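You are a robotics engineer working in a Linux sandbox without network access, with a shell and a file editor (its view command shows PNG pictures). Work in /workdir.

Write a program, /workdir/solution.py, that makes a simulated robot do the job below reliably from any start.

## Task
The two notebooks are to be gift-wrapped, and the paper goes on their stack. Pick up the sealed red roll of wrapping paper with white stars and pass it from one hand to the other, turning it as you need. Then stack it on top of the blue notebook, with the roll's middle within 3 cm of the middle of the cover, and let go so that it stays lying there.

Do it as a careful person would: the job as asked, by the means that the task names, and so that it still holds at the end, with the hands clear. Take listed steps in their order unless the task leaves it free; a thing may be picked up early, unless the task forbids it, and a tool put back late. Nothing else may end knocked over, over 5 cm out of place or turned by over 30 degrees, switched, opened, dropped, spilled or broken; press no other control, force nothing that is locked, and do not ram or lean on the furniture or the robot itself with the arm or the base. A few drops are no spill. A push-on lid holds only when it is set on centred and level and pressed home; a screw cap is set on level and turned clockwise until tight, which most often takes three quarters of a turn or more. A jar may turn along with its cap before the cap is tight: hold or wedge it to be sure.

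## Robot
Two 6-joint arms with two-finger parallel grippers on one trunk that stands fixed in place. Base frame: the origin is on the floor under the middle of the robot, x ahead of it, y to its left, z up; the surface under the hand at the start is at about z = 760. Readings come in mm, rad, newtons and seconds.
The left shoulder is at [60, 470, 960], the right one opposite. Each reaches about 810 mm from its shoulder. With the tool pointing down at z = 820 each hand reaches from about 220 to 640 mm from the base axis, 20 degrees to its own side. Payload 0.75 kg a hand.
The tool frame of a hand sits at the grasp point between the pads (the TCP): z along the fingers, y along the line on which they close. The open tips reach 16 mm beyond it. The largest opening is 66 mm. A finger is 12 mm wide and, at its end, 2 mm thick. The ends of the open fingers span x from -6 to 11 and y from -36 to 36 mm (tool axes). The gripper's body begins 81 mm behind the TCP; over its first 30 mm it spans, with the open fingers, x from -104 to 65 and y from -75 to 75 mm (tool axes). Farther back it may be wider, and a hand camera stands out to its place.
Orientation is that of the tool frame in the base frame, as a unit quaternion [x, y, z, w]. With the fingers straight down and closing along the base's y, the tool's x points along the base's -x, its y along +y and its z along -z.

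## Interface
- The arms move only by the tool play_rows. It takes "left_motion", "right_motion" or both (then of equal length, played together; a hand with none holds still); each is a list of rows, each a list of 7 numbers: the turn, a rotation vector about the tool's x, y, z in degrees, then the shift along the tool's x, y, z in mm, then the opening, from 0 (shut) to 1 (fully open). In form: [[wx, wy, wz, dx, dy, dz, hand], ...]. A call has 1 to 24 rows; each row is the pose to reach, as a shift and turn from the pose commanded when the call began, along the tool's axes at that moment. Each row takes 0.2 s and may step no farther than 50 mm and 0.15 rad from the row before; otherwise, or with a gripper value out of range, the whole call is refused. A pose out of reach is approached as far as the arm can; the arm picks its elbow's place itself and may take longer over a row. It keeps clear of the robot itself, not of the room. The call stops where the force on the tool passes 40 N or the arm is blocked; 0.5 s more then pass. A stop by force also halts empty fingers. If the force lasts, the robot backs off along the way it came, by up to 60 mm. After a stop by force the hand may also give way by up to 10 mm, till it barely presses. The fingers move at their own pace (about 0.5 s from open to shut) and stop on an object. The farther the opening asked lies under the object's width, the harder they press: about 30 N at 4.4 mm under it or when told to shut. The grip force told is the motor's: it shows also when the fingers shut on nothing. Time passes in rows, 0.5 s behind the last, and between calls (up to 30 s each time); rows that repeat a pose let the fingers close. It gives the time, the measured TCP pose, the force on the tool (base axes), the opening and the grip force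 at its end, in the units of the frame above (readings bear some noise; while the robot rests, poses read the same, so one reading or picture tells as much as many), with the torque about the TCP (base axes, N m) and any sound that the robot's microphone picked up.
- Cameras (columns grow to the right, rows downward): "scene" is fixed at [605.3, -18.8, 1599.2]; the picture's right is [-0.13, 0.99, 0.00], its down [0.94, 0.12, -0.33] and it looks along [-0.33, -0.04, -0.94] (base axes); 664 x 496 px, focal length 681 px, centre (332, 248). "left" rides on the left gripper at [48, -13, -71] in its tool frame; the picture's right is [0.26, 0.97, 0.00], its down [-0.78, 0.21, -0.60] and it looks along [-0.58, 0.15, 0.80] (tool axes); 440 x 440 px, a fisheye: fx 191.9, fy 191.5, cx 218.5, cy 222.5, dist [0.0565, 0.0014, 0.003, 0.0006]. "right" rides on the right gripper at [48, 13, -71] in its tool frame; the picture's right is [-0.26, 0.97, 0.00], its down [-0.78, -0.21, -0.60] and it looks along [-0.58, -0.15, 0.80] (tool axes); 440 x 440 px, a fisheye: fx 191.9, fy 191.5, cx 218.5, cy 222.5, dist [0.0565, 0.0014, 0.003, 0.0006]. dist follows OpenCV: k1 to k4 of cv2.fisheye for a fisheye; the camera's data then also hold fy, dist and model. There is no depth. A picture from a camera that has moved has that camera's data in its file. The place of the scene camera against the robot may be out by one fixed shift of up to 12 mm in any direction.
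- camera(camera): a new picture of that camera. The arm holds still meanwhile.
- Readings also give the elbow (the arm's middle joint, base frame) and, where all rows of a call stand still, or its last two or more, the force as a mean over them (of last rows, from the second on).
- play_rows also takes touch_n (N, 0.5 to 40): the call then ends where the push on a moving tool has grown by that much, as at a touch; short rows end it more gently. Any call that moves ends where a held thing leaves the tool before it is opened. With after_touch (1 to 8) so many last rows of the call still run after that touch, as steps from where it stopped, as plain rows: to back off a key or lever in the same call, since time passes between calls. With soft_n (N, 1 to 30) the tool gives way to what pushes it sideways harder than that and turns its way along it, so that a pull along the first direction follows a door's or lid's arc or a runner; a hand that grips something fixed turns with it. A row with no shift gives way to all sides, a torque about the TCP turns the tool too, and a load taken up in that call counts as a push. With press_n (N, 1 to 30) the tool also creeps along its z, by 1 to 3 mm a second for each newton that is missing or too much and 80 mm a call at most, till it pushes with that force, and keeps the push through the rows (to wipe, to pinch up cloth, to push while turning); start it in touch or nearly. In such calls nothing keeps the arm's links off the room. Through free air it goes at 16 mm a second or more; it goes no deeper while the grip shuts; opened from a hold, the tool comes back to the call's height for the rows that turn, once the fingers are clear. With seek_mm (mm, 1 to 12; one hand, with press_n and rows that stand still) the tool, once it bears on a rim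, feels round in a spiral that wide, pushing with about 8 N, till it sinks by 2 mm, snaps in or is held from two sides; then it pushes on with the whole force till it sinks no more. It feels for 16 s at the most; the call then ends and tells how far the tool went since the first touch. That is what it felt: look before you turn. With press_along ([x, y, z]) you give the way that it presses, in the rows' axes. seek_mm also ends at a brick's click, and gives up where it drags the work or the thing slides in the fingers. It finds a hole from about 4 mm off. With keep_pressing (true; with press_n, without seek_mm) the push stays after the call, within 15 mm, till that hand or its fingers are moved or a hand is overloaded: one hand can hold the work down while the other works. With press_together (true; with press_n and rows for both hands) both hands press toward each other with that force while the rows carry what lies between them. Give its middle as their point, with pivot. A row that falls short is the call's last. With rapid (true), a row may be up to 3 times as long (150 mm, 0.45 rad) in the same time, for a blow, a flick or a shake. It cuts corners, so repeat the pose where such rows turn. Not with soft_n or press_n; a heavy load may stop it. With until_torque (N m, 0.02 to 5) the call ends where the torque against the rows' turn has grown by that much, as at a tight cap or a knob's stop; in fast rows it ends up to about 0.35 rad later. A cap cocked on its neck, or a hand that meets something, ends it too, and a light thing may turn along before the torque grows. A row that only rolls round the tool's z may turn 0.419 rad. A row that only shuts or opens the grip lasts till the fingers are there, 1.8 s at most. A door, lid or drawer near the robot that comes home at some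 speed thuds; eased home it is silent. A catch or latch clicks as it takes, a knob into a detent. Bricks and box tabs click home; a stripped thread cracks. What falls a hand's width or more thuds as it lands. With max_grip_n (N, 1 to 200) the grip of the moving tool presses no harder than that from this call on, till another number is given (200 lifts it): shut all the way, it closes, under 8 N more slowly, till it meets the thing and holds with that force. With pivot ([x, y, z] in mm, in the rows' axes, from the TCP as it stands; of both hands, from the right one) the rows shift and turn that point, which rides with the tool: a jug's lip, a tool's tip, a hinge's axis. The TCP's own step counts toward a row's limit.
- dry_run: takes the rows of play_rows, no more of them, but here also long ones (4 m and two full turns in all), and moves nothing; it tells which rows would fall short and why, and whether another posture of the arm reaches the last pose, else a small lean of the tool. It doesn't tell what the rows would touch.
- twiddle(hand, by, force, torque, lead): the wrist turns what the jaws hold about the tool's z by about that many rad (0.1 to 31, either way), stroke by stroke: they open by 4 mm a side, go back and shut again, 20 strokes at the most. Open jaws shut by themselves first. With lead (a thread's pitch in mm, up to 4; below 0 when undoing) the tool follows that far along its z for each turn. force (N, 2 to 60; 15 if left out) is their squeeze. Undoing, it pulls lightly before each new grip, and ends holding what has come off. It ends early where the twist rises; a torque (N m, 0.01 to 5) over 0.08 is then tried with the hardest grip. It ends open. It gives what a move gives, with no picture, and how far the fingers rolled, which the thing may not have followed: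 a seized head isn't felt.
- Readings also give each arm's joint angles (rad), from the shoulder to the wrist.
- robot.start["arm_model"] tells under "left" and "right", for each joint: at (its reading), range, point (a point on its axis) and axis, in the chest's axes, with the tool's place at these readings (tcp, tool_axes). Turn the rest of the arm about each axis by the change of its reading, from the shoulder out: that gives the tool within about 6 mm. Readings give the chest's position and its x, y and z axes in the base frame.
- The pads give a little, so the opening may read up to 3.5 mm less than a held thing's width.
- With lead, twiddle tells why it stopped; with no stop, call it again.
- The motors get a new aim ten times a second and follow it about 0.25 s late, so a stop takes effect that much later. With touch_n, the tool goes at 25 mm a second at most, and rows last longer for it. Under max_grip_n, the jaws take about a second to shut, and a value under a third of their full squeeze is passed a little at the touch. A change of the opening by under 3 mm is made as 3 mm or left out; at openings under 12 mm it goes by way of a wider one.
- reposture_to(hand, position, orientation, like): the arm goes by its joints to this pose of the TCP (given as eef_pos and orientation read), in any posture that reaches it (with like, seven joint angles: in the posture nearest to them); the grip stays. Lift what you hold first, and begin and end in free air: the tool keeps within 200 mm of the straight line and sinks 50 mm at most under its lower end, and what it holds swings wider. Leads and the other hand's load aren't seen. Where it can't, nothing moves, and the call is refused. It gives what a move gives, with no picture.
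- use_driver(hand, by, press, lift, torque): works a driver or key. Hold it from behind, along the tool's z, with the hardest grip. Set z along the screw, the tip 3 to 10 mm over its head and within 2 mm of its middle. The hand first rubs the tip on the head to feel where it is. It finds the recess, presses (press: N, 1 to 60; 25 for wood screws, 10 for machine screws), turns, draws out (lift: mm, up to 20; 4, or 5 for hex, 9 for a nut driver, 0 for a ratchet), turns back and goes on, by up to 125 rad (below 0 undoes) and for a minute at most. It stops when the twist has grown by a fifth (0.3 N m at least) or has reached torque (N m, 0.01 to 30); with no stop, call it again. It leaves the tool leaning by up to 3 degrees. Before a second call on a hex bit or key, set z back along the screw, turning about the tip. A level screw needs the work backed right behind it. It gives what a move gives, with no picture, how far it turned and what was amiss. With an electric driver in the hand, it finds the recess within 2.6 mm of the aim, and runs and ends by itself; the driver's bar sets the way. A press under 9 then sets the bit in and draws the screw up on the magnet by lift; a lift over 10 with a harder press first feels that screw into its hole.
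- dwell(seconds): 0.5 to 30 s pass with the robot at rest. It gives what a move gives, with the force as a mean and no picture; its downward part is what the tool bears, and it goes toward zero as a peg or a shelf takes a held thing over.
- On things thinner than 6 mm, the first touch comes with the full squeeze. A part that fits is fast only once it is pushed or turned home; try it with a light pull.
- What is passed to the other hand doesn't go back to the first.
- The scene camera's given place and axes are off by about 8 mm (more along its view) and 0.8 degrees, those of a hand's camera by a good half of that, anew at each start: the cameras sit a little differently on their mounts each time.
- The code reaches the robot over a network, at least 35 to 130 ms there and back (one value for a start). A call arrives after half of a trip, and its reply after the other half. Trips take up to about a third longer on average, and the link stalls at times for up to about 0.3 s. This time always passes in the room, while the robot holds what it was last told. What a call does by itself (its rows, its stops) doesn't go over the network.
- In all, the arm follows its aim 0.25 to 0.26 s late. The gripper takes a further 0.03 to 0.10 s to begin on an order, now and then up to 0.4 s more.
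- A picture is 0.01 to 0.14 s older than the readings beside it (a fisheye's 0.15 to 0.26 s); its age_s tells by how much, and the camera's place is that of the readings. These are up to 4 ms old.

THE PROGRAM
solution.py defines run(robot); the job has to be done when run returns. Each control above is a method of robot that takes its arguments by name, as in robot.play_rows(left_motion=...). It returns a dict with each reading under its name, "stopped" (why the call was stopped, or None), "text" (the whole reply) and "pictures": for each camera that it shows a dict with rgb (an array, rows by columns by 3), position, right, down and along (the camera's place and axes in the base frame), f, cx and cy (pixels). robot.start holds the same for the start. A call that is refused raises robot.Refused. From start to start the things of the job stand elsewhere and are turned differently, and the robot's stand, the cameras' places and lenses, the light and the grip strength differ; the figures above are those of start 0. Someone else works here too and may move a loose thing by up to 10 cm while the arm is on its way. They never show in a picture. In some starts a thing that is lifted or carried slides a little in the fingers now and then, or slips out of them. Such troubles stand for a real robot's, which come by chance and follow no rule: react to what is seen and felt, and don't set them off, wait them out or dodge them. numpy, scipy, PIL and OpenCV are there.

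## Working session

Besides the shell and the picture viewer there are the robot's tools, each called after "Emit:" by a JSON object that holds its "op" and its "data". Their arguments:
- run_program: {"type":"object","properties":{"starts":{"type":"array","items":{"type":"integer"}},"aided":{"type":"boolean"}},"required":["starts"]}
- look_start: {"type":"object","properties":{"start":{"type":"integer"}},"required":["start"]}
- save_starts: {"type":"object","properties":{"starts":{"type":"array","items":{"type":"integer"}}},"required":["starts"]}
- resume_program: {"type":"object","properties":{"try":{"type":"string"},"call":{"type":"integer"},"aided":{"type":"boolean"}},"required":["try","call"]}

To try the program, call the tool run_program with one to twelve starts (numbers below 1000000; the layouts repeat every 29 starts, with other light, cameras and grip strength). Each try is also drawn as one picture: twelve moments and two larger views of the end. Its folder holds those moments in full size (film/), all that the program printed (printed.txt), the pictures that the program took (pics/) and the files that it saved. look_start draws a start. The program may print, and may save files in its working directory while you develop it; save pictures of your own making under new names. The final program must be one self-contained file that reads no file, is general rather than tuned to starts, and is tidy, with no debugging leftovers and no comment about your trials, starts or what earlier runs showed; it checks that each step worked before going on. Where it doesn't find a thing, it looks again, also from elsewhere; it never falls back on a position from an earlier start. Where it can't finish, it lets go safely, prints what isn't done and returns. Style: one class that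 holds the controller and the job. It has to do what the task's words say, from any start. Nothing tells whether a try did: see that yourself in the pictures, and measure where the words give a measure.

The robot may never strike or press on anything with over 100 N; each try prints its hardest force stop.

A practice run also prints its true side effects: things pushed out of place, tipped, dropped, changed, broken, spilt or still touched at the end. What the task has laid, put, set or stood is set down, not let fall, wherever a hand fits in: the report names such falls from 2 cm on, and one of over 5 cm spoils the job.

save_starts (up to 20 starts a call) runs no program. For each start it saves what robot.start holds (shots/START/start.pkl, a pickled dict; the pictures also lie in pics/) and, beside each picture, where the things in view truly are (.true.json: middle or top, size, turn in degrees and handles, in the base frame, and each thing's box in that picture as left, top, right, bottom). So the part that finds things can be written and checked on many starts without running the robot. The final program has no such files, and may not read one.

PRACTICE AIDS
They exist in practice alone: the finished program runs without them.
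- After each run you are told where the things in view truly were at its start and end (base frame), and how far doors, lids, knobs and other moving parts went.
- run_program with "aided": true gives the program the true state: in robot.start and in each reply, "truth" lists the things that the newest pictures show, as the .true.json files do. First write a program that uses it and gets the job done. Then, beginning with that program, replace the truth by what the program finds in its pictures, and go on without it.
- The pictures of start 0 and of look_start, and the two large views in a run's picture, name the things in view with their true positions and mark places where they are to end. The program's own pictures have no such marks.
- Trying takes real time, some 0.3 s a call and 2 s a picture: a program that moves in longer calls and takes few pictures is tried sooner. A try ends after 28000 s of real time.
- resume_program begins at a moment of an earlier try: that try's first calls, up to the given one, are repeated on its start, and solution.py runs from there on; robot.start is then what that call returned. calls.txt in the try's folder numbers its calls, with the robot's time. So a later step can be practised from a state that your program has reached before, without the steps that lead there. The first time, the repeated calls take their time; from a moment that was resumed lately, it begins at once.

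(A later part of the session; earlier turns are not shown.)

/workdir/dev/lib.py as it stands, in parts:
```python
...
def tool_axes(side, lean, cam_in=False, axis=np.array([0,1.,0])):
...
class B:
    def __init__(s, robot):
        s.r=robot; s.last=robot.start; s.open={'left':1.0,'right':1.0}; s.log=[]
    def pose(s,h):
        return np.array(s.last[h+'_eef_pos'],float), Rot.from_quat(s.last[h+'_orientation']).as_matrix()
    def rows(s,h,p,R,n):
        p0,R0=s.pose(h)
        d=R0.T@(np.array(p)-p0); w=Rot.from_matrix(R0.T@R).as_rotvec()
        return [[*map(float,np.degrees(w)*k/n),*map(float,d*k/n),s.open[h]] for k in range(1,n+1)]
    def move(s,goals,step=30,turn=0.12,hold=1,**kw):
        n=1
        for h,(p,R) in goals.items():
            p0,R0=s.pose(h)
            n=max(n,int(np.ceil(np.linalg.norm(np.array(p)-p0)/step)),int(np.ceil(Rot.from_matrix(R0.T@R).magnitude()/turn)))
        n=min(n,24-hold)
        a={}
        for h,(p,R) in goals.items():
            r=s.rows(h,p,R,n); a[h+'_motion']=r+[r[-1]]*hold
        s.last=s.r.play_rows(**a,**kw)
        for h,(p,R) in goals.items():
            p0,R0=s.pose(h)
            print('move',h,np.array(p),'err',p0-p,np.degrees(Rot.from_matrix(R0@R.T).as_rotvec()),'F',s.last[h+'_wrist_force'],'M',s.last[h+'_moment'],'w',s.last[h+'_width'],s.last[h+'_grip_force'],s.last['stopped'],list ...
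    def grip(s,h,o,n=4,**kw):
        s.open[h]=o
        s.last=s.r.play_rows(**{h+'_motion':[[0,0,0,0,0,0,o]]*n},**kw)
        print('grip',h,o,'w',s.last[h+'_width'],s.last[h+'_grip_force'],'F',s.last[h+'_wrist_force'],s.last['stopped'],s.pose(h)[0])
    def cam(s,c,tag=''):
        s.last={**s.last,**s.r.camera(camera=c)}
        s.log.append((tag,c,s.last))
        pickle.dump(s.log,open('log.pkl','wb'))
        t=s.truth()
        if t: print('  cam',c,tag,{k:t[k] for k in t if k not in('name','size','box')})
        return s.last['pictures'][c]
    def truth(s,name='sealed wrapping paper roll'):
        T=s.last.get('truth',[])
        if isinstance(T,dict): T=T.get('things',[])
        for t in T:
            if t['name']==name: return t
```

```bash
cd /workdir; ls runs/003_start0 runs/003_start0/pics; head -20 runs/003_start0/printed.txt | cut -c1-220; cat runs/003_start0/calls.txt | cut -c1-100 | head -8
cat > dev/mont.py <<'EOF'
import sys
from PIL import Image
out=sys.argv[1]; cols=int(sys.argv[2]); ims=[Image.open(f).convert('RGB') for f in sys.argv[3:]]
w=max(i.width for i in ims); h=max(i.height for i in ims)
W=Image.new('RGB',(w*cols,h*((len(ims)+cols-1)//cols)))
for k,i in enumerate(ims): W.paste(i,((k%cols)*w,(k//cols)*h))
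W.save(out)
EOF
python3 dev/mont.py pics/a.png 3 $(ls runs/003_start0/pics/*right.png)
```

```text
runs/003_start0:
calls.txt
film
film.png
log.pkl
pics
printed.txt
solution.py

runs/003_start0/pics:
000_left.json
000_left.png
000_right.json
000_right.png
000_scene.json
000_scene.png
002_scene.json
002_scene.png
005_right.json
005_right.png
007_right.json
007_right.png
008_scene.json
008_scene.png
010_right.json
010_right.png
012_right.json
012_right.png
015_right.json
015_right.png
016_scene.json
016_scene.png
019_scene.json
019_scene.png
022_scene.json
022_scene.png
024_scene.json
024_scene.png
026_scene.json
026_scene.png
029_scene.json
029_scene.png
move right [ 300 -330  960] err [ 1.7  1.1 -2.1] [-0.   0.1 -0.1] F [11.8, 4.7, -1.5] M [-0.1, -0.4, -0.12] w 66.1 0.1 None []
move left [300 330 960] err [ 2.1 -0.3 -0.3] [-0.5  0.1  0.1] F [12.2, -5.6, 0.5] M [-0.05, -0.34, 0.16] w 66.1 0.0 None []
['clock: 3.6', 'right_eef_pos: [301.7, -328.9, 957.9]', 'right_wrist_force: [11.8, 4.7, -1.5]', 'right_moment: [-0.1, -0.4, -0.12]', 'right_width: 66.1', 'right_grip_force: 0.1', "right joints allow a turn about the tool
  cam scene park {'centre': [301.0, -141.0, 782.0], 'yaw': -90.0, 'tilt': 0, 'foot_top_z': [760.0, 804.0]}
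move right [ 301. -211.  882.] err [-2.6 -2.9  4.7] [-0.1 -0.5  0.2] F [-7.6, -8.2, 2.9] M [-0.26, 0.28, 0.23] w 66.1 0.1 None []
move right [ 301. -211.  882.] err [-0.4  0.9 -0.4] [ 0.2 -0.   0.2] F [-8.2, -8.0, 1.7] M [-0.11, 0.3, 0.08] w 66.1 0.1 None []
  cam right hover100 {'centre': [301.0, -141.0, 782.0], 'yaw': -90.0, 'tilt': 0, 'foot_top_z': [760.0, 804.0]}
move right [ 301. -211.  832.] err [3.3 3.6 4.3] [ 0.5 -0.5 -0.1] F [2.2, 1.0, 6.9] M [-0.16, 0.35, 0.17] w 66.1 0.1 None []
  cam right hover50 {'centre': [301.0, -141.0, 782.0], 'yaw': -90.0, 'tilt': 0, 'foot_top_z': [760.0, 804.0]}
  cam scene hover50 {'centre': [301.0, -141.0, 782.0], 'yaw': -90.0, 'tilt': 0, 'foot_top_z': [760.0, 804.0]}
move right [ 301. -211.  786.] err [0.6 1.2 0.2] [0.4 0.1 0. ] F [2.0, 1.0, 5.9] M [-0.07, 0.34, 0.23] w 66.1 0.1 None []
  cam right down {'centre': [301.0, -141.0, 782.0], 'yaw': -90.0, 'tilt': 0, 'foot_top_z': [760.0, 804.0]}
grip right 0 w 38.4 16.3 F [-0.5, -0.4, 4.7] None [ 301.9 -211.1  785. ]
  cam right shut {'centre': [298.0, -141.0, 782.0], 'yaw': -91.0, 'tilt': 1, 'foot_top_z': [760.0, 804.0]}
move right [ 301. -211.  842.] err [ -6.8  -5.5 -12.9] [-1.4  2.   0. ] F [0.3, -0.3, -12.2] M [0.1, -0.31, -0.18] w 38.4 16.4 None []
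  cam right lift {'centre': [292.0, -147.0, 816.0], 'yaw': -90.0, 'tilt': 9, 'foot_top_z': [760.0, 871.0]}
  cam scene lift {'centre': [292.0, -147.0, 816.0], 'yaw': -90.0, 'tilt': 9, 'foot_top_z': [760.0, 871.0]}
['clock: 20.7', 'right_eef_pos: [295.6, -215.5, 830.8]', 'right_wrist_force: [1.7, 2.2, -9.9]', 'right_mean force: [1.21, 1.22, -11.19]', 'right_moment: [0.08, -0.26, -0.12]', 'right_width: 38.4', 'right_grip_force: 15.9
  cam scene lift {'centre': [293.0, -146.0, 817.0], 'yaw': -90.0, 'tilt': 10, 'foot_top_z': [760.0, 874.0]}
move right [ 301. -211.  792.] err [ 6.2  4.3 12.3] [ 1.2 -1.7  0.2] F [2.2, 1.6, 6.0] M [-0.14, 0.31, 0.2] w 38.4 16.0 None []
1 3.6 s play_rows
2 3.7 s camera
3 5.5 s play_rows
4 6.5 s play_rows
5 6.6 s camera
6 7.8 s play_rows
7 7.9 s camera
8 8.0 s camera
```

View /workdir/runs/003_start0/film.png

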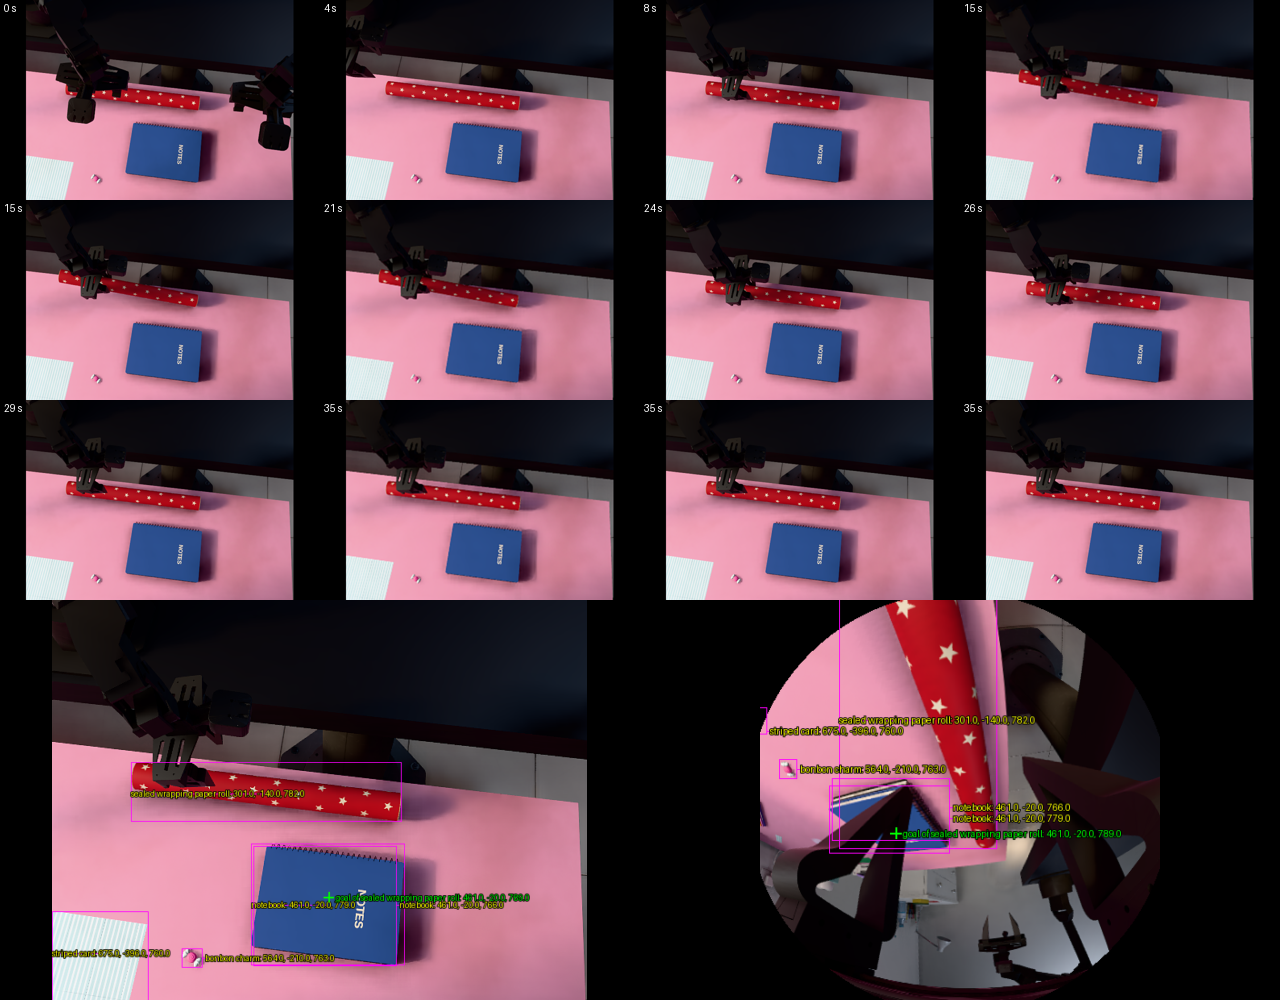

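View /workdir/pics/a.png

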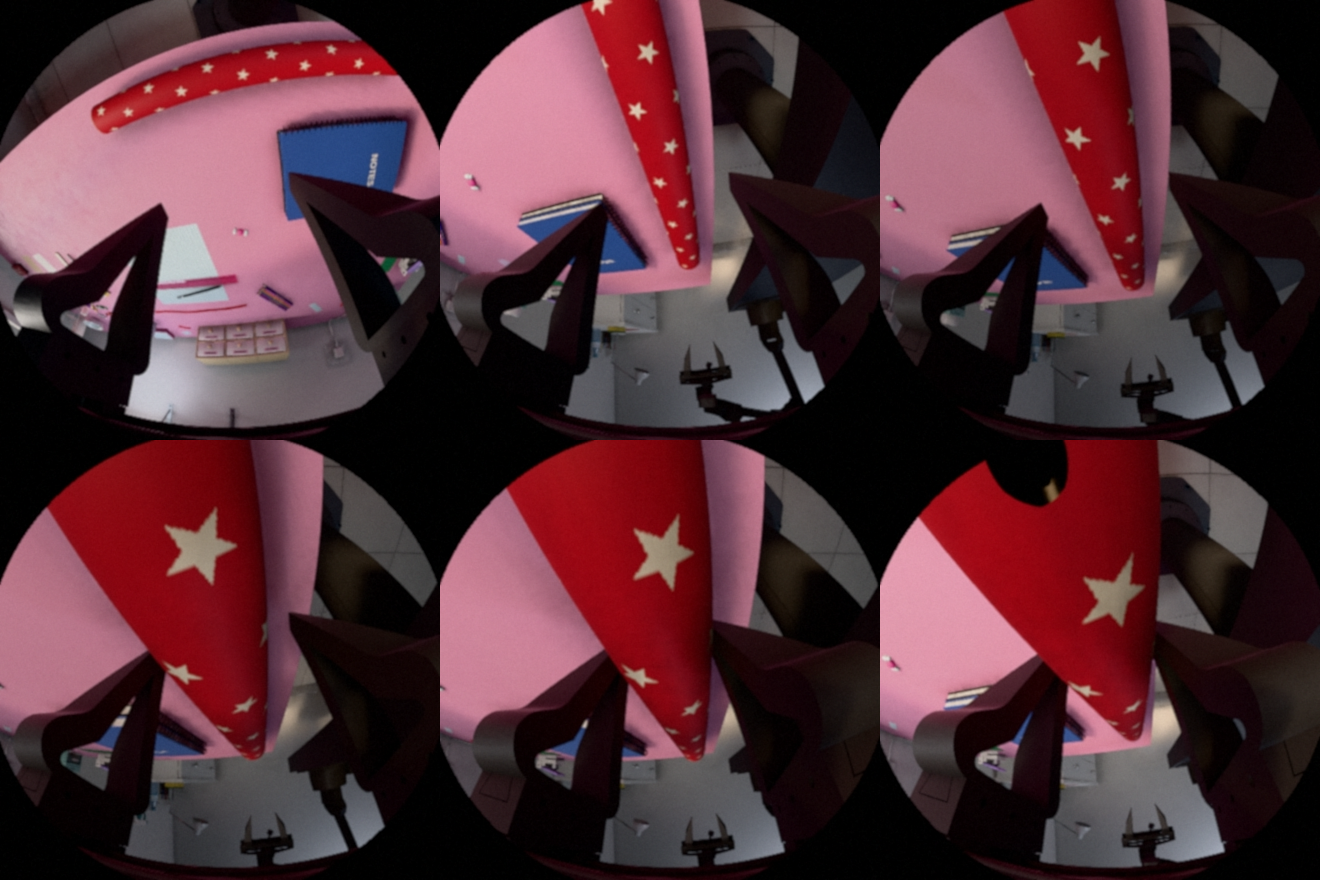

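```bash
cd /workdir; sed -i "s/            print('move',h/            if s.verbose or s.last['stopped']: print('move',h/; s/s.log=\[\]/s.log=[]; s.verbose=False/" dev/lib.py
cat > dev/e2.py <<'EOF'
def run(robot):
    b=B(robot)
    RR=tool_axes('right',0); RL=tool_axes('left',20)
    b.move({'right':([300,-330,960],RR),'left':([300,330,960],RL)})
    b.cam('scene','park')
    for off,lean in [(15,0),(30,0),(45,0),(60,0),(45,15)]:
        RR=tool_axes('right',lean)
        c=np.array(b.truth()['centre'])
        g=c+[0,-off,0]
        b.move({'right':(g+[0,0,100],RR)})
        b.move({'right':(g+[0,0,50],RR)})
        b.move({'right':(g+[0,0,20],RR)},step=10)
        b.move({'right':(g+[0,0,1],RR)},step=10)
        b.grip('right',0)
        b.cam('right','shut%d'%off)
        b.move({'right':(g+[0,0,100],RR)},step=10)
        b.cam('right','lift')
        b.last=robot.dwell(seconds=10)
        print(b.last['right_mean force'],b.pose('right')[0],b.last['right_width'])
        b.cam('right','lift')
        b.move({'right':(g+[0,0,20],RR)},step=10)
        b.move({'right':(g+[0,0,2],RR)},step=5)
        b.grip('right',1)
        b.move({'right':(g+[0,0,100],RR)},step=10)
        b.cam('right','up')
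    # side views of the grippers
    Ry=lambda a: Rot.from_euler('x',a,degrees=True).as_matrix()
    D=np.diag([-1.,1,-1])
    b.verbose=True
    b.move({'right':([450,-100,950],Ry(60)@D),'left':([450,100,950],Ry(-60)@D)})
    b.move({'right':([450,-60,950],Ry(85)@D),'left':([450,60,950],Ry(-85)@D)})
    b.move({'right':([450,-60,950],Ry(85)@D),'left':([450,60,950],Ry(-85)@D)})
    b.cam('scene','side'); b.cam('left','side'); b.cam('right','side')
EOF
cat dev/lib.py dev/e2.py > solution.py
```

```text
(no output)
```

Emit:
{"op": "run_program", "data": {"starts": [0], "aided": true}}

```text
start 0: the program ran to its end; ended at 162 s after 83 calls; force stops 0; side effects: none; picture: runs/004_start0/film.png
truly, at the start (base frame, mm): sealed wrapping paper roll middle [301.0, -141.0, 782.0], turned -90.0 degrees; notebook middle [461.0, -20.0, 779.0], turned 0.0 degrees; notebook middle [461.0, -20.0, 766.0], turned 0.0 degrees; bonbon charm middle [564.0, -210.0, 763.0], turned -117.0 degrees; striped card middle [675.0, -396.0, 760.0], its own corners [[525.0, -286.0, 760.0], [523.0, -500.0, 760.0], [820.0, -504.0, 760.0], [822.0, -289.0, 760.0]], 100% lying open; punch ram middle [760.0, 270.0, 793.0], slid to -0.0 (shut 0.0, open 10.0); punch lever middle [774.0, 270.0, 809.0], turned to -0.0 degrees (shut 0.0, open 12.0)
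truly, at the end (base frame, mm): sealed wrapping paper roll middle [267.0, -141.0, 782.0], turned -89.0 degrees; notebook middle [461.0, -20.0, 779.0], turned 0.0 degrees; notebook middle [461.0, -20.0, 766.0], turned 0.0 degrees; bonbon charm middle [564.0, -210.0, 763.0], turned -117.0 degrees; paper strip middle [770.0, 200.0, 760.0], its own corners [[698.0, 236.0, 760.0], [693.0, 177.0, 760.0], [842.0, 163.0, 760.0], [847.0, 223.0, 760.0]], 100% lying open; punch ram middle [760.0, 270.0, 793.0], slid to -0.0 (shut 0.0, open 10.0); punch lever middle [774.0, 270.0, 809.0], turned to -0.0 degrees (shut 0.0, open 12.0); circle punch middle [781.0, 270.0, 782.0], turned -90.0 degrees; navy pencil middle [828.0, -144.0, 763.0], turned -151.0 degrees
truly, parts that move: punch ram slides from 0 (shut) to 10 (open) mm: -0 at the start, -0 to -0 on the way, -0 at the end; punch lever turns from 0 (shut) to 12 (open) degrees: -0 at the start, -0 to -0 on the way, -0 at the end
[844.0, 896.0]}
grip right 1 w 65.7 0.0 F [-3.8, -2.7, 3.7] None [ 293.  -186.2  783.4]
  cam right up {'centre': [289.0, -140.0, 782.0], 'yaw': -88.0, 'tilt': 0, 'foot_top_z': [760.0, 804.0]}
grip right 0 w 36.1 28.4 F [-2.3, -2.4, 3.8] None [ 288.5 -199.8  782. ]
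  cam right shut60 {'centre': [286.0, -140.0, 782.0], 'yaw': -89.0, 'tilt': 3, 'foot_top_z': [759.0, 806.0]}
  cam right lift {'centre': [285.0, -147.0, 867.0], 'yaw': -89.0, 'tilt': 5, 'foot_top_z': [841.0, 894.0]}
[1.68, 2.79, -9.1] [ 286.3 -203.7  870.4] 35.7
  cam right lift {'centre': [286.0, -146.0, 870.0], 'yaw': -89.0, 'tilt': 5, 'foot_top_z': [845.0, 896.0]}
grip right 1 w 66.1 0.1 F [1.5, 2.9, 1.2] None [ 289.3 -199.8  783. ]
  cam right up {'centre': [273.0, -141.0, 782.0], 'yaw': -88.0, 'tilt': 30, 'foot_top_z': [752.0, 812.0]}
grip right 0 w 36.1 27.5 F [-3.9, -2.3, 2.7] None [ 272.6 -185.   781.7]
  cam right shut45 {'centre': [268.0, -141.0, 782.0], 'yaw': -89.0, 'tilt': 28, 'foot_top_z': [752.0, 812.0]}
  cam right lift {'centre': [267.0, -149.0, 868.0], 'yaw': -90.0, 'tilt': 27, 'foot_top_z': [834.0, 902.0]}
[2.41, 2.2, -9.86] [ 270.  -190.   871.7] 36.1
  cam right lift {'centre': [268.0, -148.0, 871.0], 'yaw': -90.0, 'tilt': 28, 'foot_top_z': [838.0, 905.0]}
grip right 1 w 66.1 0.1 F [3.2, 1.3, 5.0] None [ 273.  -185.4  782.9]
  cam right up {'centre': [267.0, -141.0, 782.0], 'yaw': -89.0, 'tilt': 30, 'foot_top_z': [752.0, 812.0]}
move right [ 450 -100  950] err [-2.6  2.9 12.9] [ 0.7 -0.7  0.8] F [-11.0, -7.0, 1.2] M [-0.01, 0.09, 0.39] w 66.1 0.0 None []
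move left [450 100 950] err [-0.6  1.9 -1. ] [ 0.6  0.3 -0. ] F [-14.3, 9.5, 1.6] M [0.02, 0.13, -0.43] w 66.1 0.0 None []
move right [450 -60 950] err [ 4.3 -1.2  1. ] [-0.1  0.5 -0.5] F [-11.4, -6.8, 5.5] M [-0.41, -0.01, -0.21] w 66.1 0.0 None []
move left [450  60 950] err [ 1.7 -0.6 -1.5] [ 0.4 -0.   0.3] F [-13.7, 8.2, 5.1] M [0.37, -0.01, 0.23] w 66.1 0.1 None []
move right [450 -60 950] err [2.2 1.1 2.3] [ 0.2 -0.5 -0.1] F [-0.3, -0.9, 4.4] M [-0.41, 0.02, -0.19] w 66.1 0.1 None []
move left [450  60 950] err [ 0.4 -1.1 -0.1] [-0.2 -0.1 -0.3] F [-7.9, 3.6, 3.8] M [0.31, 0.0, 0.33] w 66.1 0.0 None []
  cam scene side {'centre': [267.0, -141.0, 782.0], 'yaw': -89.0, 'tilt': 30, 'foot_top_z': [752.0, 812.0]}
  cam left side {'centre': [267.0, -141.0, 782.0], 'yaw': -89.0, 'tilt': 30, 'foot_top_z': [752.0, 812.0]}
  cam right side {'centre': [267.0, -141.0, 782.0], 'yaw': -89.0, 'tilt': 30, 'foot_top_z': [752.0, 812.0]}
```

```bash
cd /workdir; head -24 runs/004_start0/printed.txt | cut -c1-150; python3 dev/mont.py pics/a.png 3 $(ls runs/004_start0/pics/*.png | tail -3)
```

```text
  cam scene park {'centre': [301.0, -141.0, 782.0], 'yaw': -90.0, 'tilt': 0, 'foot_top_z': [760.0, 804.0]}
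grip right 0 w 36.1 27.7 F [-2.0, -5.0, 5.4] None [ 300.3 -156.   781.3]
  cam right shut15 {'centre': [299.0, -141.0, 782.0], 'yaw': -89.0, 'tilt': 2, 'foot_top_z': [759.0, 805.0]}
  cam right lift {'centre': [298.0, -149.0, 866.0], 'yaw': -90.0, 'tilt': 4, 'foot_top_z': [840.0, 891.0]}
[1.97, 2.84, -8.83] [ 298.6 -160.8  867.7] 36.1
  cam right lift {'centre': [299.0, -148.0, 869.0], 'yaw': -90.0, 'tilt': 3, 'foot_top_z': [845.0, 893.0]}
grip right 1 w 66.1 0.0 F [-5.2, -7.4, 3.6] None [ 299.6 -155.7  781.5]
  cam right up {'centre': [297.0, -140.0, 782.0], 'yaw': -89.0, 'tilt': 0, 'foot_top_z': [760.0, 804.0]}
grip right 0 w 36.1 28.7 F [-4.8, -5.2, 3.9] None [ 296.4 -169.9  781.8]
  cam right shut30 {'centre': [295.0, -140.0, 782.0], 'yaw': -89.0, 'tilt': 2, 'foot_top_z': [759.0, 805.0]}
  cam right lift {'centre': [293.0, -146.0, 864.0], 'yaw': -90.0, 'tilt': 4, 'foot_top_z': [838.0, 891.0]}
[1.33, 2.06, -9.21] [ 294.4 -172.6  867.6] 36.1
  cam right lift {'centre': [295.0, -145.0, 868.0], 'yaw': -90.0, 'tilt': 3, 'foot_top_z': [843.0, 893.0]}
grip right 1 w 66.1 0.1 F [0.6, 0.5, 5.3] None [ 295.7 -170.2  783.2]
  cam right up {'centre': [293.0, -141.0, 782.0], 'yaw': -88.0, 'tilt': 0, 'foot_top_z': [760.0, 804.0]}
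grip right 0 w 36.1 28.3 F [0.2, 0.8, 6.4] None [ 293.4 -186.7  782.2]
  cam right shut45 {'centre': [291.0, -141.0, 782.0], 'yaw': -88.0, 'tilt': 2, 'foot_top_z': [759.0, 805.0]}
  cam right lift {'centre': [288.0, -147.0, 866.0], 'yaw': -89.0, 'tilt': 4, 'foot_top_z': [839.0, 893.0]}
[1.87, 2.46, -8.84] [ 289.4 -188.6  870.1] 36.1
  cam right lift {'centre': [289.0, -145.0, 870.0], 'yaw': -89.0, 'tilt': 4, 'foot_top_z': [844.0, 896.0]}
grip right 1 w 65.7 0.0 F [-3.8, -2.7, 3.7] None [ 293.  -186.2  783.4]
  cam right up {'centre': [289.0, -140.0, 782.0], 'yaw': -88.0, 'tilt': 0, 'foot_top_z': [760.0, 804.0]}
grip right 0 w 36.1 28.4 F [-2.3, -2.4, 3.8] None [ 288.5 -199.8  782. ]
  cam right shut60 {'centre': [286.0, -140.0, 782.0], 'yaw': -89.0, 'tilt': 3, 'foot_top_z': [759.0, 806.0]}
```

View /workdir/pics/a.png

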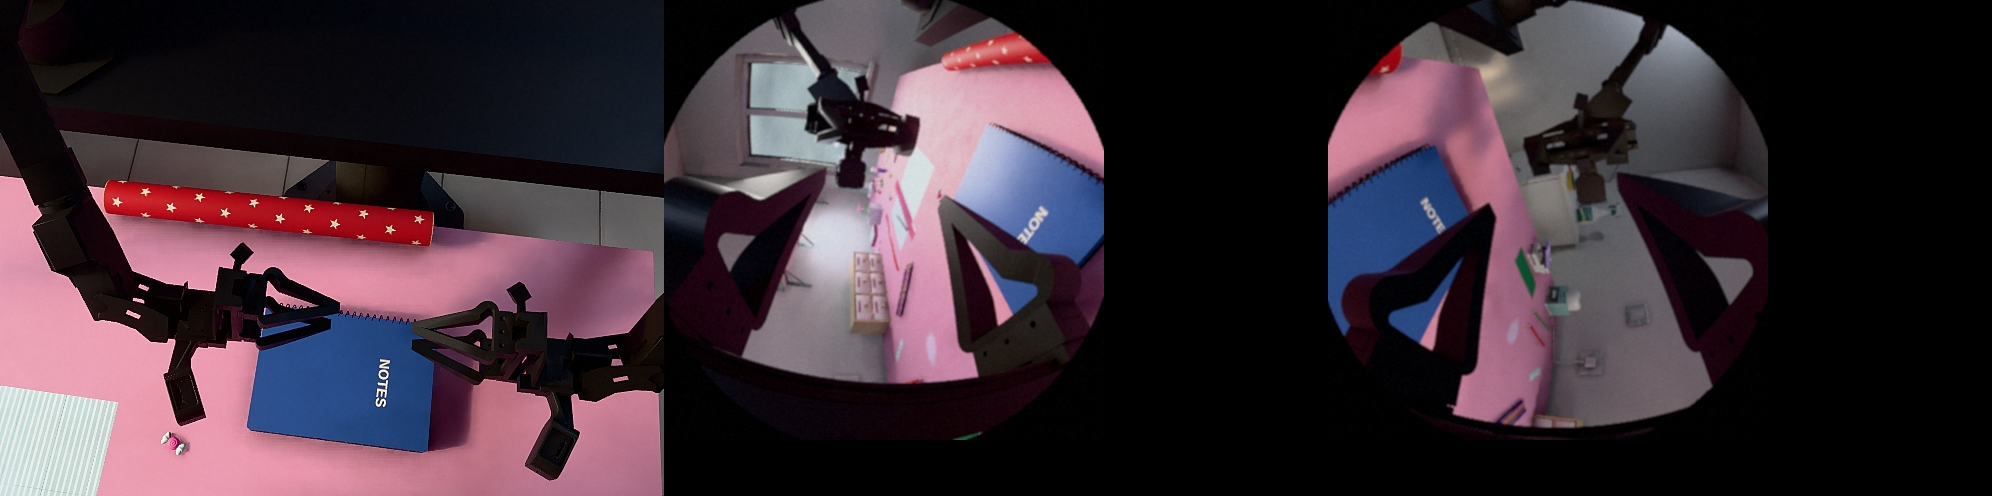

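```bash
cd /workdir; python3 - <<'EOF'
from PIL import Image
import glob,numpy as np
f=sorted(glob.glob('runs/004_start0/pics/*scene.png'))[-1]
a=np.array(Image.open(f).convert('RGB').crop((120,220,660,490))).astype(float)
Image.fromarray((255*(a/255)**0.55).astype('uint8')).resize((1350,675),Image.LANCZOS).save('pics/a.png')
EOF
cat > dev/e3.py <<'EOF'
def run(robot):
    b=B(robot)
    b.verbose=True
    RR=tool_axes('right',25,True); RL=tool_axes('left',25,True)
    b.move({'right':([320,-250,920],RR),'left':([320,250,920],RL)})
    b.move({'right':([320,-200,880],RR),'left':([320,200,880],RL)})
    print(b.last['right_joint angles'],b.last['left_joint angles'])
    def dry(goals,n=1):
        a={h+'_motion':b.rows(h,p,R,n) for h,(p,R) in goals.items()}
        return robot.dry_run(**a)
    r=dry({'right':([320,-100,880],RR)}); print(r)
    for x in (260,240,220,200,180):
        for y in (-150,100):
            print(x,y,dry({'right':([x,y,782],RR)})['text'][:300])
    for lean in (15,25):
        RR=tool_axes('right',lean,True); RL=tool_axes('left',lean,True)
        for d in (60,50,40,30,20):
            print(lean,d,dry({'right':([320,-d,860],RR),'left':([320,d,860],RL)})['text'][:300])
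    b.move({'right':([320,-60,860],RR),'left':([320,60,860],RL)})
    b.move({'right':([320,-45,860],RR),'left':([320,45,860],RL)},step=5)
    print(b.last['right_joint angles'],b.last['left_joint angles'])
    b.cam('scene','side'); b.cam('left','side'); b.cam('right','side')
EOF
cat dev/lib.py dev/e3.py > solution.py
```

```text
(no output)
```

View /workdir/pics/a.png

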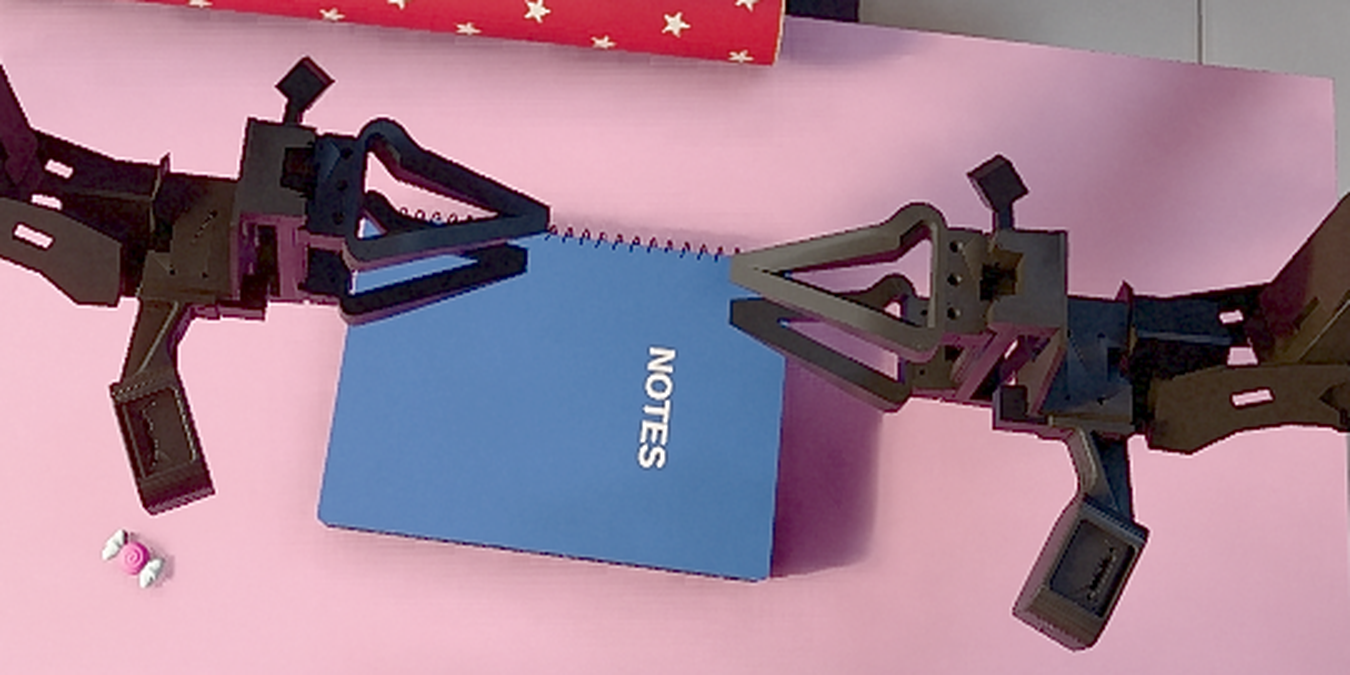

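Emit:
{"op": "run_program", "data": {"starts": [9], "aided": true}}

```text
start 9: the program ran to its end; ended at 9 s after 28 calls; force stops 0; side effects: none; picture: runs/005_start9/film.png
truly, at the start (base frame, mm): sealed wrapping paper roll middle [220.0, 21.0, 782.0], turned -90.0 degrees; notebook middle [410.0, 30.0, 779.0], turned 0.0 degrees; bonbon charm middle [514.0, -160.0, 763.0], turned -117.0 degrees; notebook middle [410.0, 30.0, 766.0], turned 0.0 degrees; striped card middle [625.0, -346.0, 760.0], its own corners [[475.0, -236.0, 760.0], [473.0, -450.0, 760.0], [770.0, -454.0, 760.0], [772.0, -239.0, 760.0]], 100% lying open; punch ram middle [710.0, 320.0, 793.0], slid to -0.0 (shut 0.0, open 10.0); ruler middle [664.0, -355.0, 761.0], turned -91.0 degrees; paper strip middle [720.0, 250.0, 760.0], its own corners [[648.0, 286.0, 760.0], [643.0, 227.0, 760.0], [792.0, 213.0, 760.0], [797.0, 273.0, 760.0]], 100% lying open; punch lever middle [724.0, 320.0, 809.0], turned to -0.0 degrees (shut 0.0, open 12.0); graphite pencil middle [707.0, -313.0, 764.0], turned 106.0 degrees; navy pencil middle [778.0, -94.0, 763.0], turned -151.0 degrees; coloured pencil middle [789.0, -97.0, 763.0], turned -151.0 degrees; circle punch middle [731.0, 320.0, 782.0], turned -90.0 degrees; coloured pencil middle [796.0, -102.0, 763.0], turned -151.0 degrees; coloured pencil middle [804.0, -106.0, 763.0], turned -151.0 degrees
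truly, at the end (base frame, mm): sealed wrapping paper roll middle [220.0, 21.0, 782.0], turned -90.0 degrees; notebook middle [410.0, 30.0, 779.0], turned 0.0 degrees; notebook middle [410.0, 30.0, 766.0], turned 0.0 degrees; bonbon charm middle [514.0, -160.0, 763.0], turned -117.0 degrees; striped card middle [625.0, -346.0, 760.0], its own corners [[475.0, -236.0, 760.0], [473.0, -450.0, 760.0], [770.0, -454.0, 760.0], [772.0, -239.0, 760.0]], 100% lying open
truly, parts that move: punch ram slides from 0 (shut) to 10 (open) mm: -0 at the start, -0 to -0 on the way, -0 at the end; punch lever turns from 0 (shut) to 12 (open) degrees: -0 at the start, -0 to -0 on the way, -0 at the end
0, 804.0]}], 'pictures': {}}
260 -150 every row is in reach
260 100 every row is in reach
240 -150 every row is in reach
240 100 every row is in reach
220 -150 right hand would fall short: row 1 (row 1: the arm would meet the robot's body; short by 20.0 mm and 0.0 rad; no clear posture reaches the last pose from here; it does with the tool turned by [0.0, 0.244, 0.122] rad about the base axes)
220 100 right hand would fall short: row 1 (row 1: the arm would meet the robot's body; short by 40.0 mm and 0.0 rad; no clear posture reaches the last pose from here; it does with the tool turned by [0.0, 0.244, 0.122] rad about the base axes)
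200 -150 right hand would fall short: row 1 (row 1: the arm would meet the robot's body; short by 43.0 mm and 0.0 rad; no clear posture reaches the last pose from here)
200 100 right hand would fall short: row 1 (row 1: the arm would meet the robot's body; short by 87.0 mm and 0.0 rad; no clear posture reaches the last pose from here)
180 -150 right hand would fall short: row 1 (row 1: the arm would meet the robot's body; short by 59.0 mm and 0.0 rad; no clear posture reaches the last pose from here)
180 100 right hand would fall short: row 1 (row 1: the arm would meet the robot's body; short by 116.0 mm and 0.0 rad; no clear posture reaches the last pose from here)
15 60 every row is in reach
15 50 every row is in reach
15 40 every row is in reach
15 30 every row is in reach
15 20 every row is in reach
25 60 every row is in reach
25 50 every row is in reach
25 40 every row is in reach
25 30 every row is in reach
25 20 every row is in reach
move right [320 -60 860] err [ 5.8 -0.1  1.8] [ 0.2 -0.1  0.1] F [-9.4, -11.2, 1.4] M [0.22, -0.24, -0.12] w 66.0 0.1 None []
move left [320  60 860] err [4.6 0.  0.4] [ 0.4 -0.1  0.5] F [-8.7, 12.5, 0.9] M [-0.26, -0.2, 0.12] w 66.0 0.1 None []
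move right [320 -45 860] err [-1.1 -0.4 -1.2] [-0.3 -0.1  0.1] F [-8.7, -13.5, 2.0] M [-0.07, 0.19, 0.02] w 66.0 0.0 None []
move left [320  45 860] err [-0.5 -0.7 -1.6] [-0.  -0.2  0. ] F [-8.5, 12.4, 1.2] M [0.0, 0.11, -0.04] w 66.0 0.1 None []
[0.922, 0.429, 0.0, 1.733, 0.419, 0.668, 2.201] [0.922, 0.433, 0.0, 1.733, 0.426, 0.663, 2.194]
  cam scene side {'centre': [220.0, 21.0, 782.0], 'yaw': -90.0, 'tilt': 0, 'foot_top_z': [760.0, 804.0]}
  cam left side {'centre': [220.0, 21.0, 782.0], 'yaw': -90.0, 'tilt': 0, 'foot_top_z': [760.0, 804.0]}
  cam right side {'centre': [220.0, 21.0, 782.0], 'yaw': -90.0, 'tilt': 0, 'foot_top_z': [760.0, 804.0]}
```

```bash
cd /workdir; head -4 runs/005_start9/printed.txt | cut -c1-150;  sed -n 6p runs/005_start9/printed.txt | cut -c1-200; python3 dev/mont.py pics/a.png 3 $(ls runs/005_start9/pics/*.png | tail -3)
```

```text
move right [ 320 -250  920] err [ 0.8  2.6 -3.9] [0.2 0.7 0.7] F [13.5, 7.3, -3.1] M [-0.1, 0.24, 0.24] w 66.0 0.0 None []
move left [320 250 920] err [-0.1 -0.9 -2.2] [ 0.1  0.4 -0.8] F [12.4, -6.7, -0.9] M [0.14, 0.28, -0.28] w 66.0 0.1 None []
move right [ 320 -200  880] err [-2.8 -4.4  7.6] [ 0.1 -0.9 -0.6] F [-9.8, -8.9, 1.3] M [-0.15, 0.3, 0.23] w 66.0 0.1 None []
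move left [320 200 880] err [-1.   3.4  6.2] [-0.4 -0.5  0.4] F [-9.0, 8.1, 1.0] M [0.14, 0.25, -0.27] w 66.0 0.1 None []
{'stopped': None, 'text': 'every row is in reach', 'every row is in reach': '', 'truth': [{'name': 'sealed wrapping paper roll', 'centre': [220.0, 21.0, 782.0], 'size': [420.0, 44.0, 44.0], 'yaw': -90
```

View /workdir/pics/a.png

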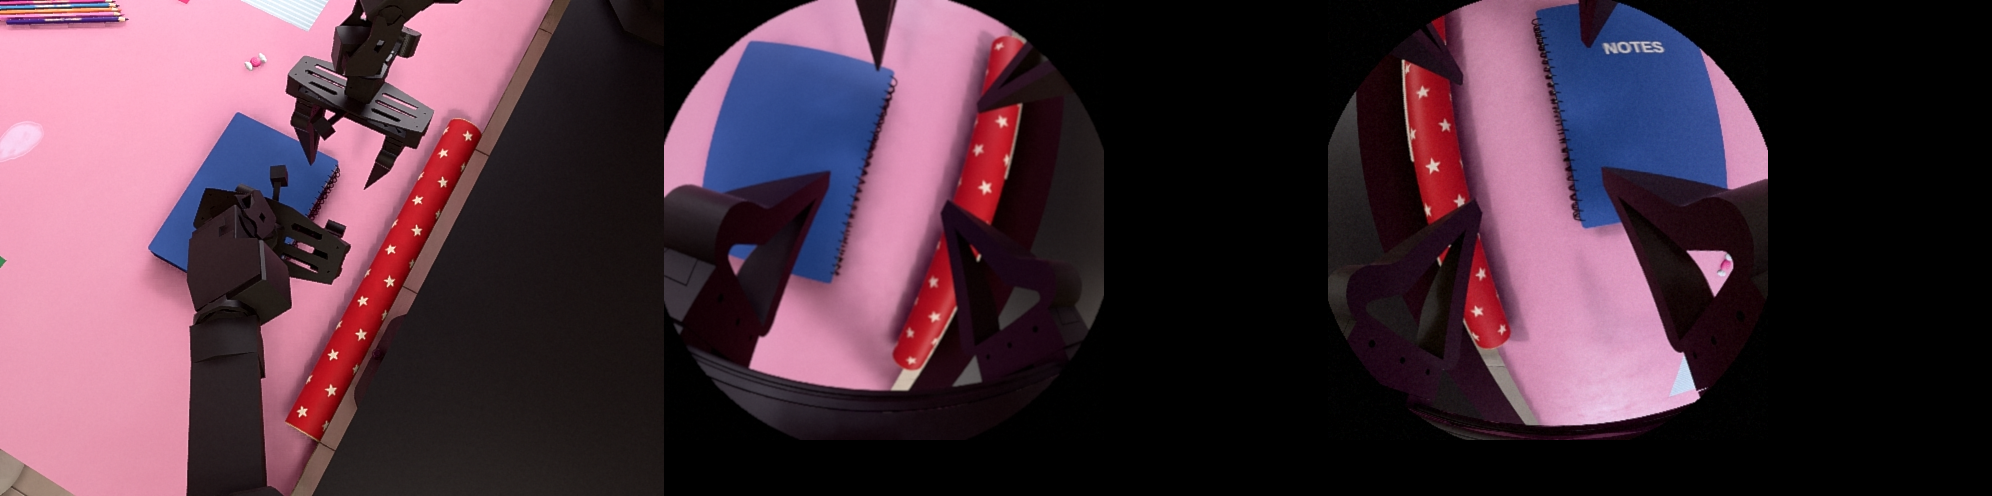

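```bash
cd /workdir; cat > dev/t1.py <<'EOF'
import pickle,numpy as np,cv2
from scipy.spatial.transform import Rotation as Rot
np.set_printoptions(precision=1,suppress=True,linewidth=160)
ims=[]
for s in range(20):
    d=pickle.load(open(f'shots/{s}/start.pkl','rb'))
    o=[]
    for h in('left','right'):
        p=d['pictures'][h]; R=Rot.from_quat(d[h+'_orientation']).as_matrix()
        o+=[R.T@(p['position']-np.array(d[h+'_eef_pos'])),np.round(100*R.T@p['along']),p['f'],p['cx'],p['cy']]
        if s<15: ims.append(cv2.resize(p['rgb'],(330,330),interpolation=cv2.INTER_AREA))
    if s<10: print(s,*o,d['pictures']['scene']['f'],d['pictures']['scene']['rgb'].shape)
W=np.vstack([np.hstack(ims[i*6:i*6+6]) for i in range(5)])
cv2.imwrite('pics/a.png',W[:,:,::-1])
EOF
python3 dev/t1.py
```

```text
0 [ 47.5 -12.3 -71.1] [-58.  15.  80.] 191.9 218.5 222.5 [ 48.3  12.3 -69.1] [-58. -15.  80.] 191.9 218.5 222.5 681.4 (496, 664, 3)
1 [ 47.8 -13.1 -70.8] [-58.  15.  80.] 191.9 218.5 222.5 [ 48.5  13.2 -69.4] [-58. -15.  80.] 191.9 218.5 222.5 681.4 (496, 664, 3)
2 [ 46.5 -13.4 -69.1] [-58.  15.  80.] 191.9 218.5 222.5 [ 48.1  13.  -69.4] [-57. -15.  80.] 191.9 218.5 222.5 681.4 (496, 664, 3)
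3 [ 48.6 -11.9 -71.1] [-58.  15.  80.] 191.9 218.5 222.5 [ 47.4  12.4 -69.2] [-58. -15.  80.] 191.9 218.5 222.5 681.4 (496, 664, 3)
4 [ 48.7 -12.6 -71. ] [-58.  15.  80.] 191.9 218.5 222.5 [ 47.4  12.6 -68.9] [-58. -15.  80.] 191.9 218.5 222.5 681.4 (496, 664, 3)
5 [ 48.9 -13.2 -70.4] [-58.  15.  80.] 191.9 218.5 222.5 [ 47.6  13.5 -69.3] [-58. -15.  80.] 191.9 218.5 222.5 681.4 (496, 664, 3)
6 [ 48.  -12.2 -71. ] [-58.  15.  80.] 191.9 218.5 222.5 [ 47.7  12.3 -69.3] [-58. -15.  80.] 191.9 218.5 222.5 681.4 (496, 664, 3)
7 [ 45.2 -12.  -65.8] [-58.  15.  80.] 191.9 218.5 222.5 [ 47.7  13.2 -69.3] [-58. -15.  80.] 191.9 218.5 222.5 681.4 (496, 664, 3)
8 [ 48.5 -12.3 -70.8] [-58.  16.  80.] 191.9 218.5 222.5 [ 47.9  12.4 -69.6] [-58. -15.  80.] 191.9 218.5 222.5 681.4 (496, 664, 3)
9 [ 47.2 -13.  -70.7] [-58.  15.  80.] 191.9 218.5 222.5 [ 48.5  12.8 -68.8] [-58. -15.  80.] 191.9 218.5 222.5 681.4 (496, 664, 3)
```

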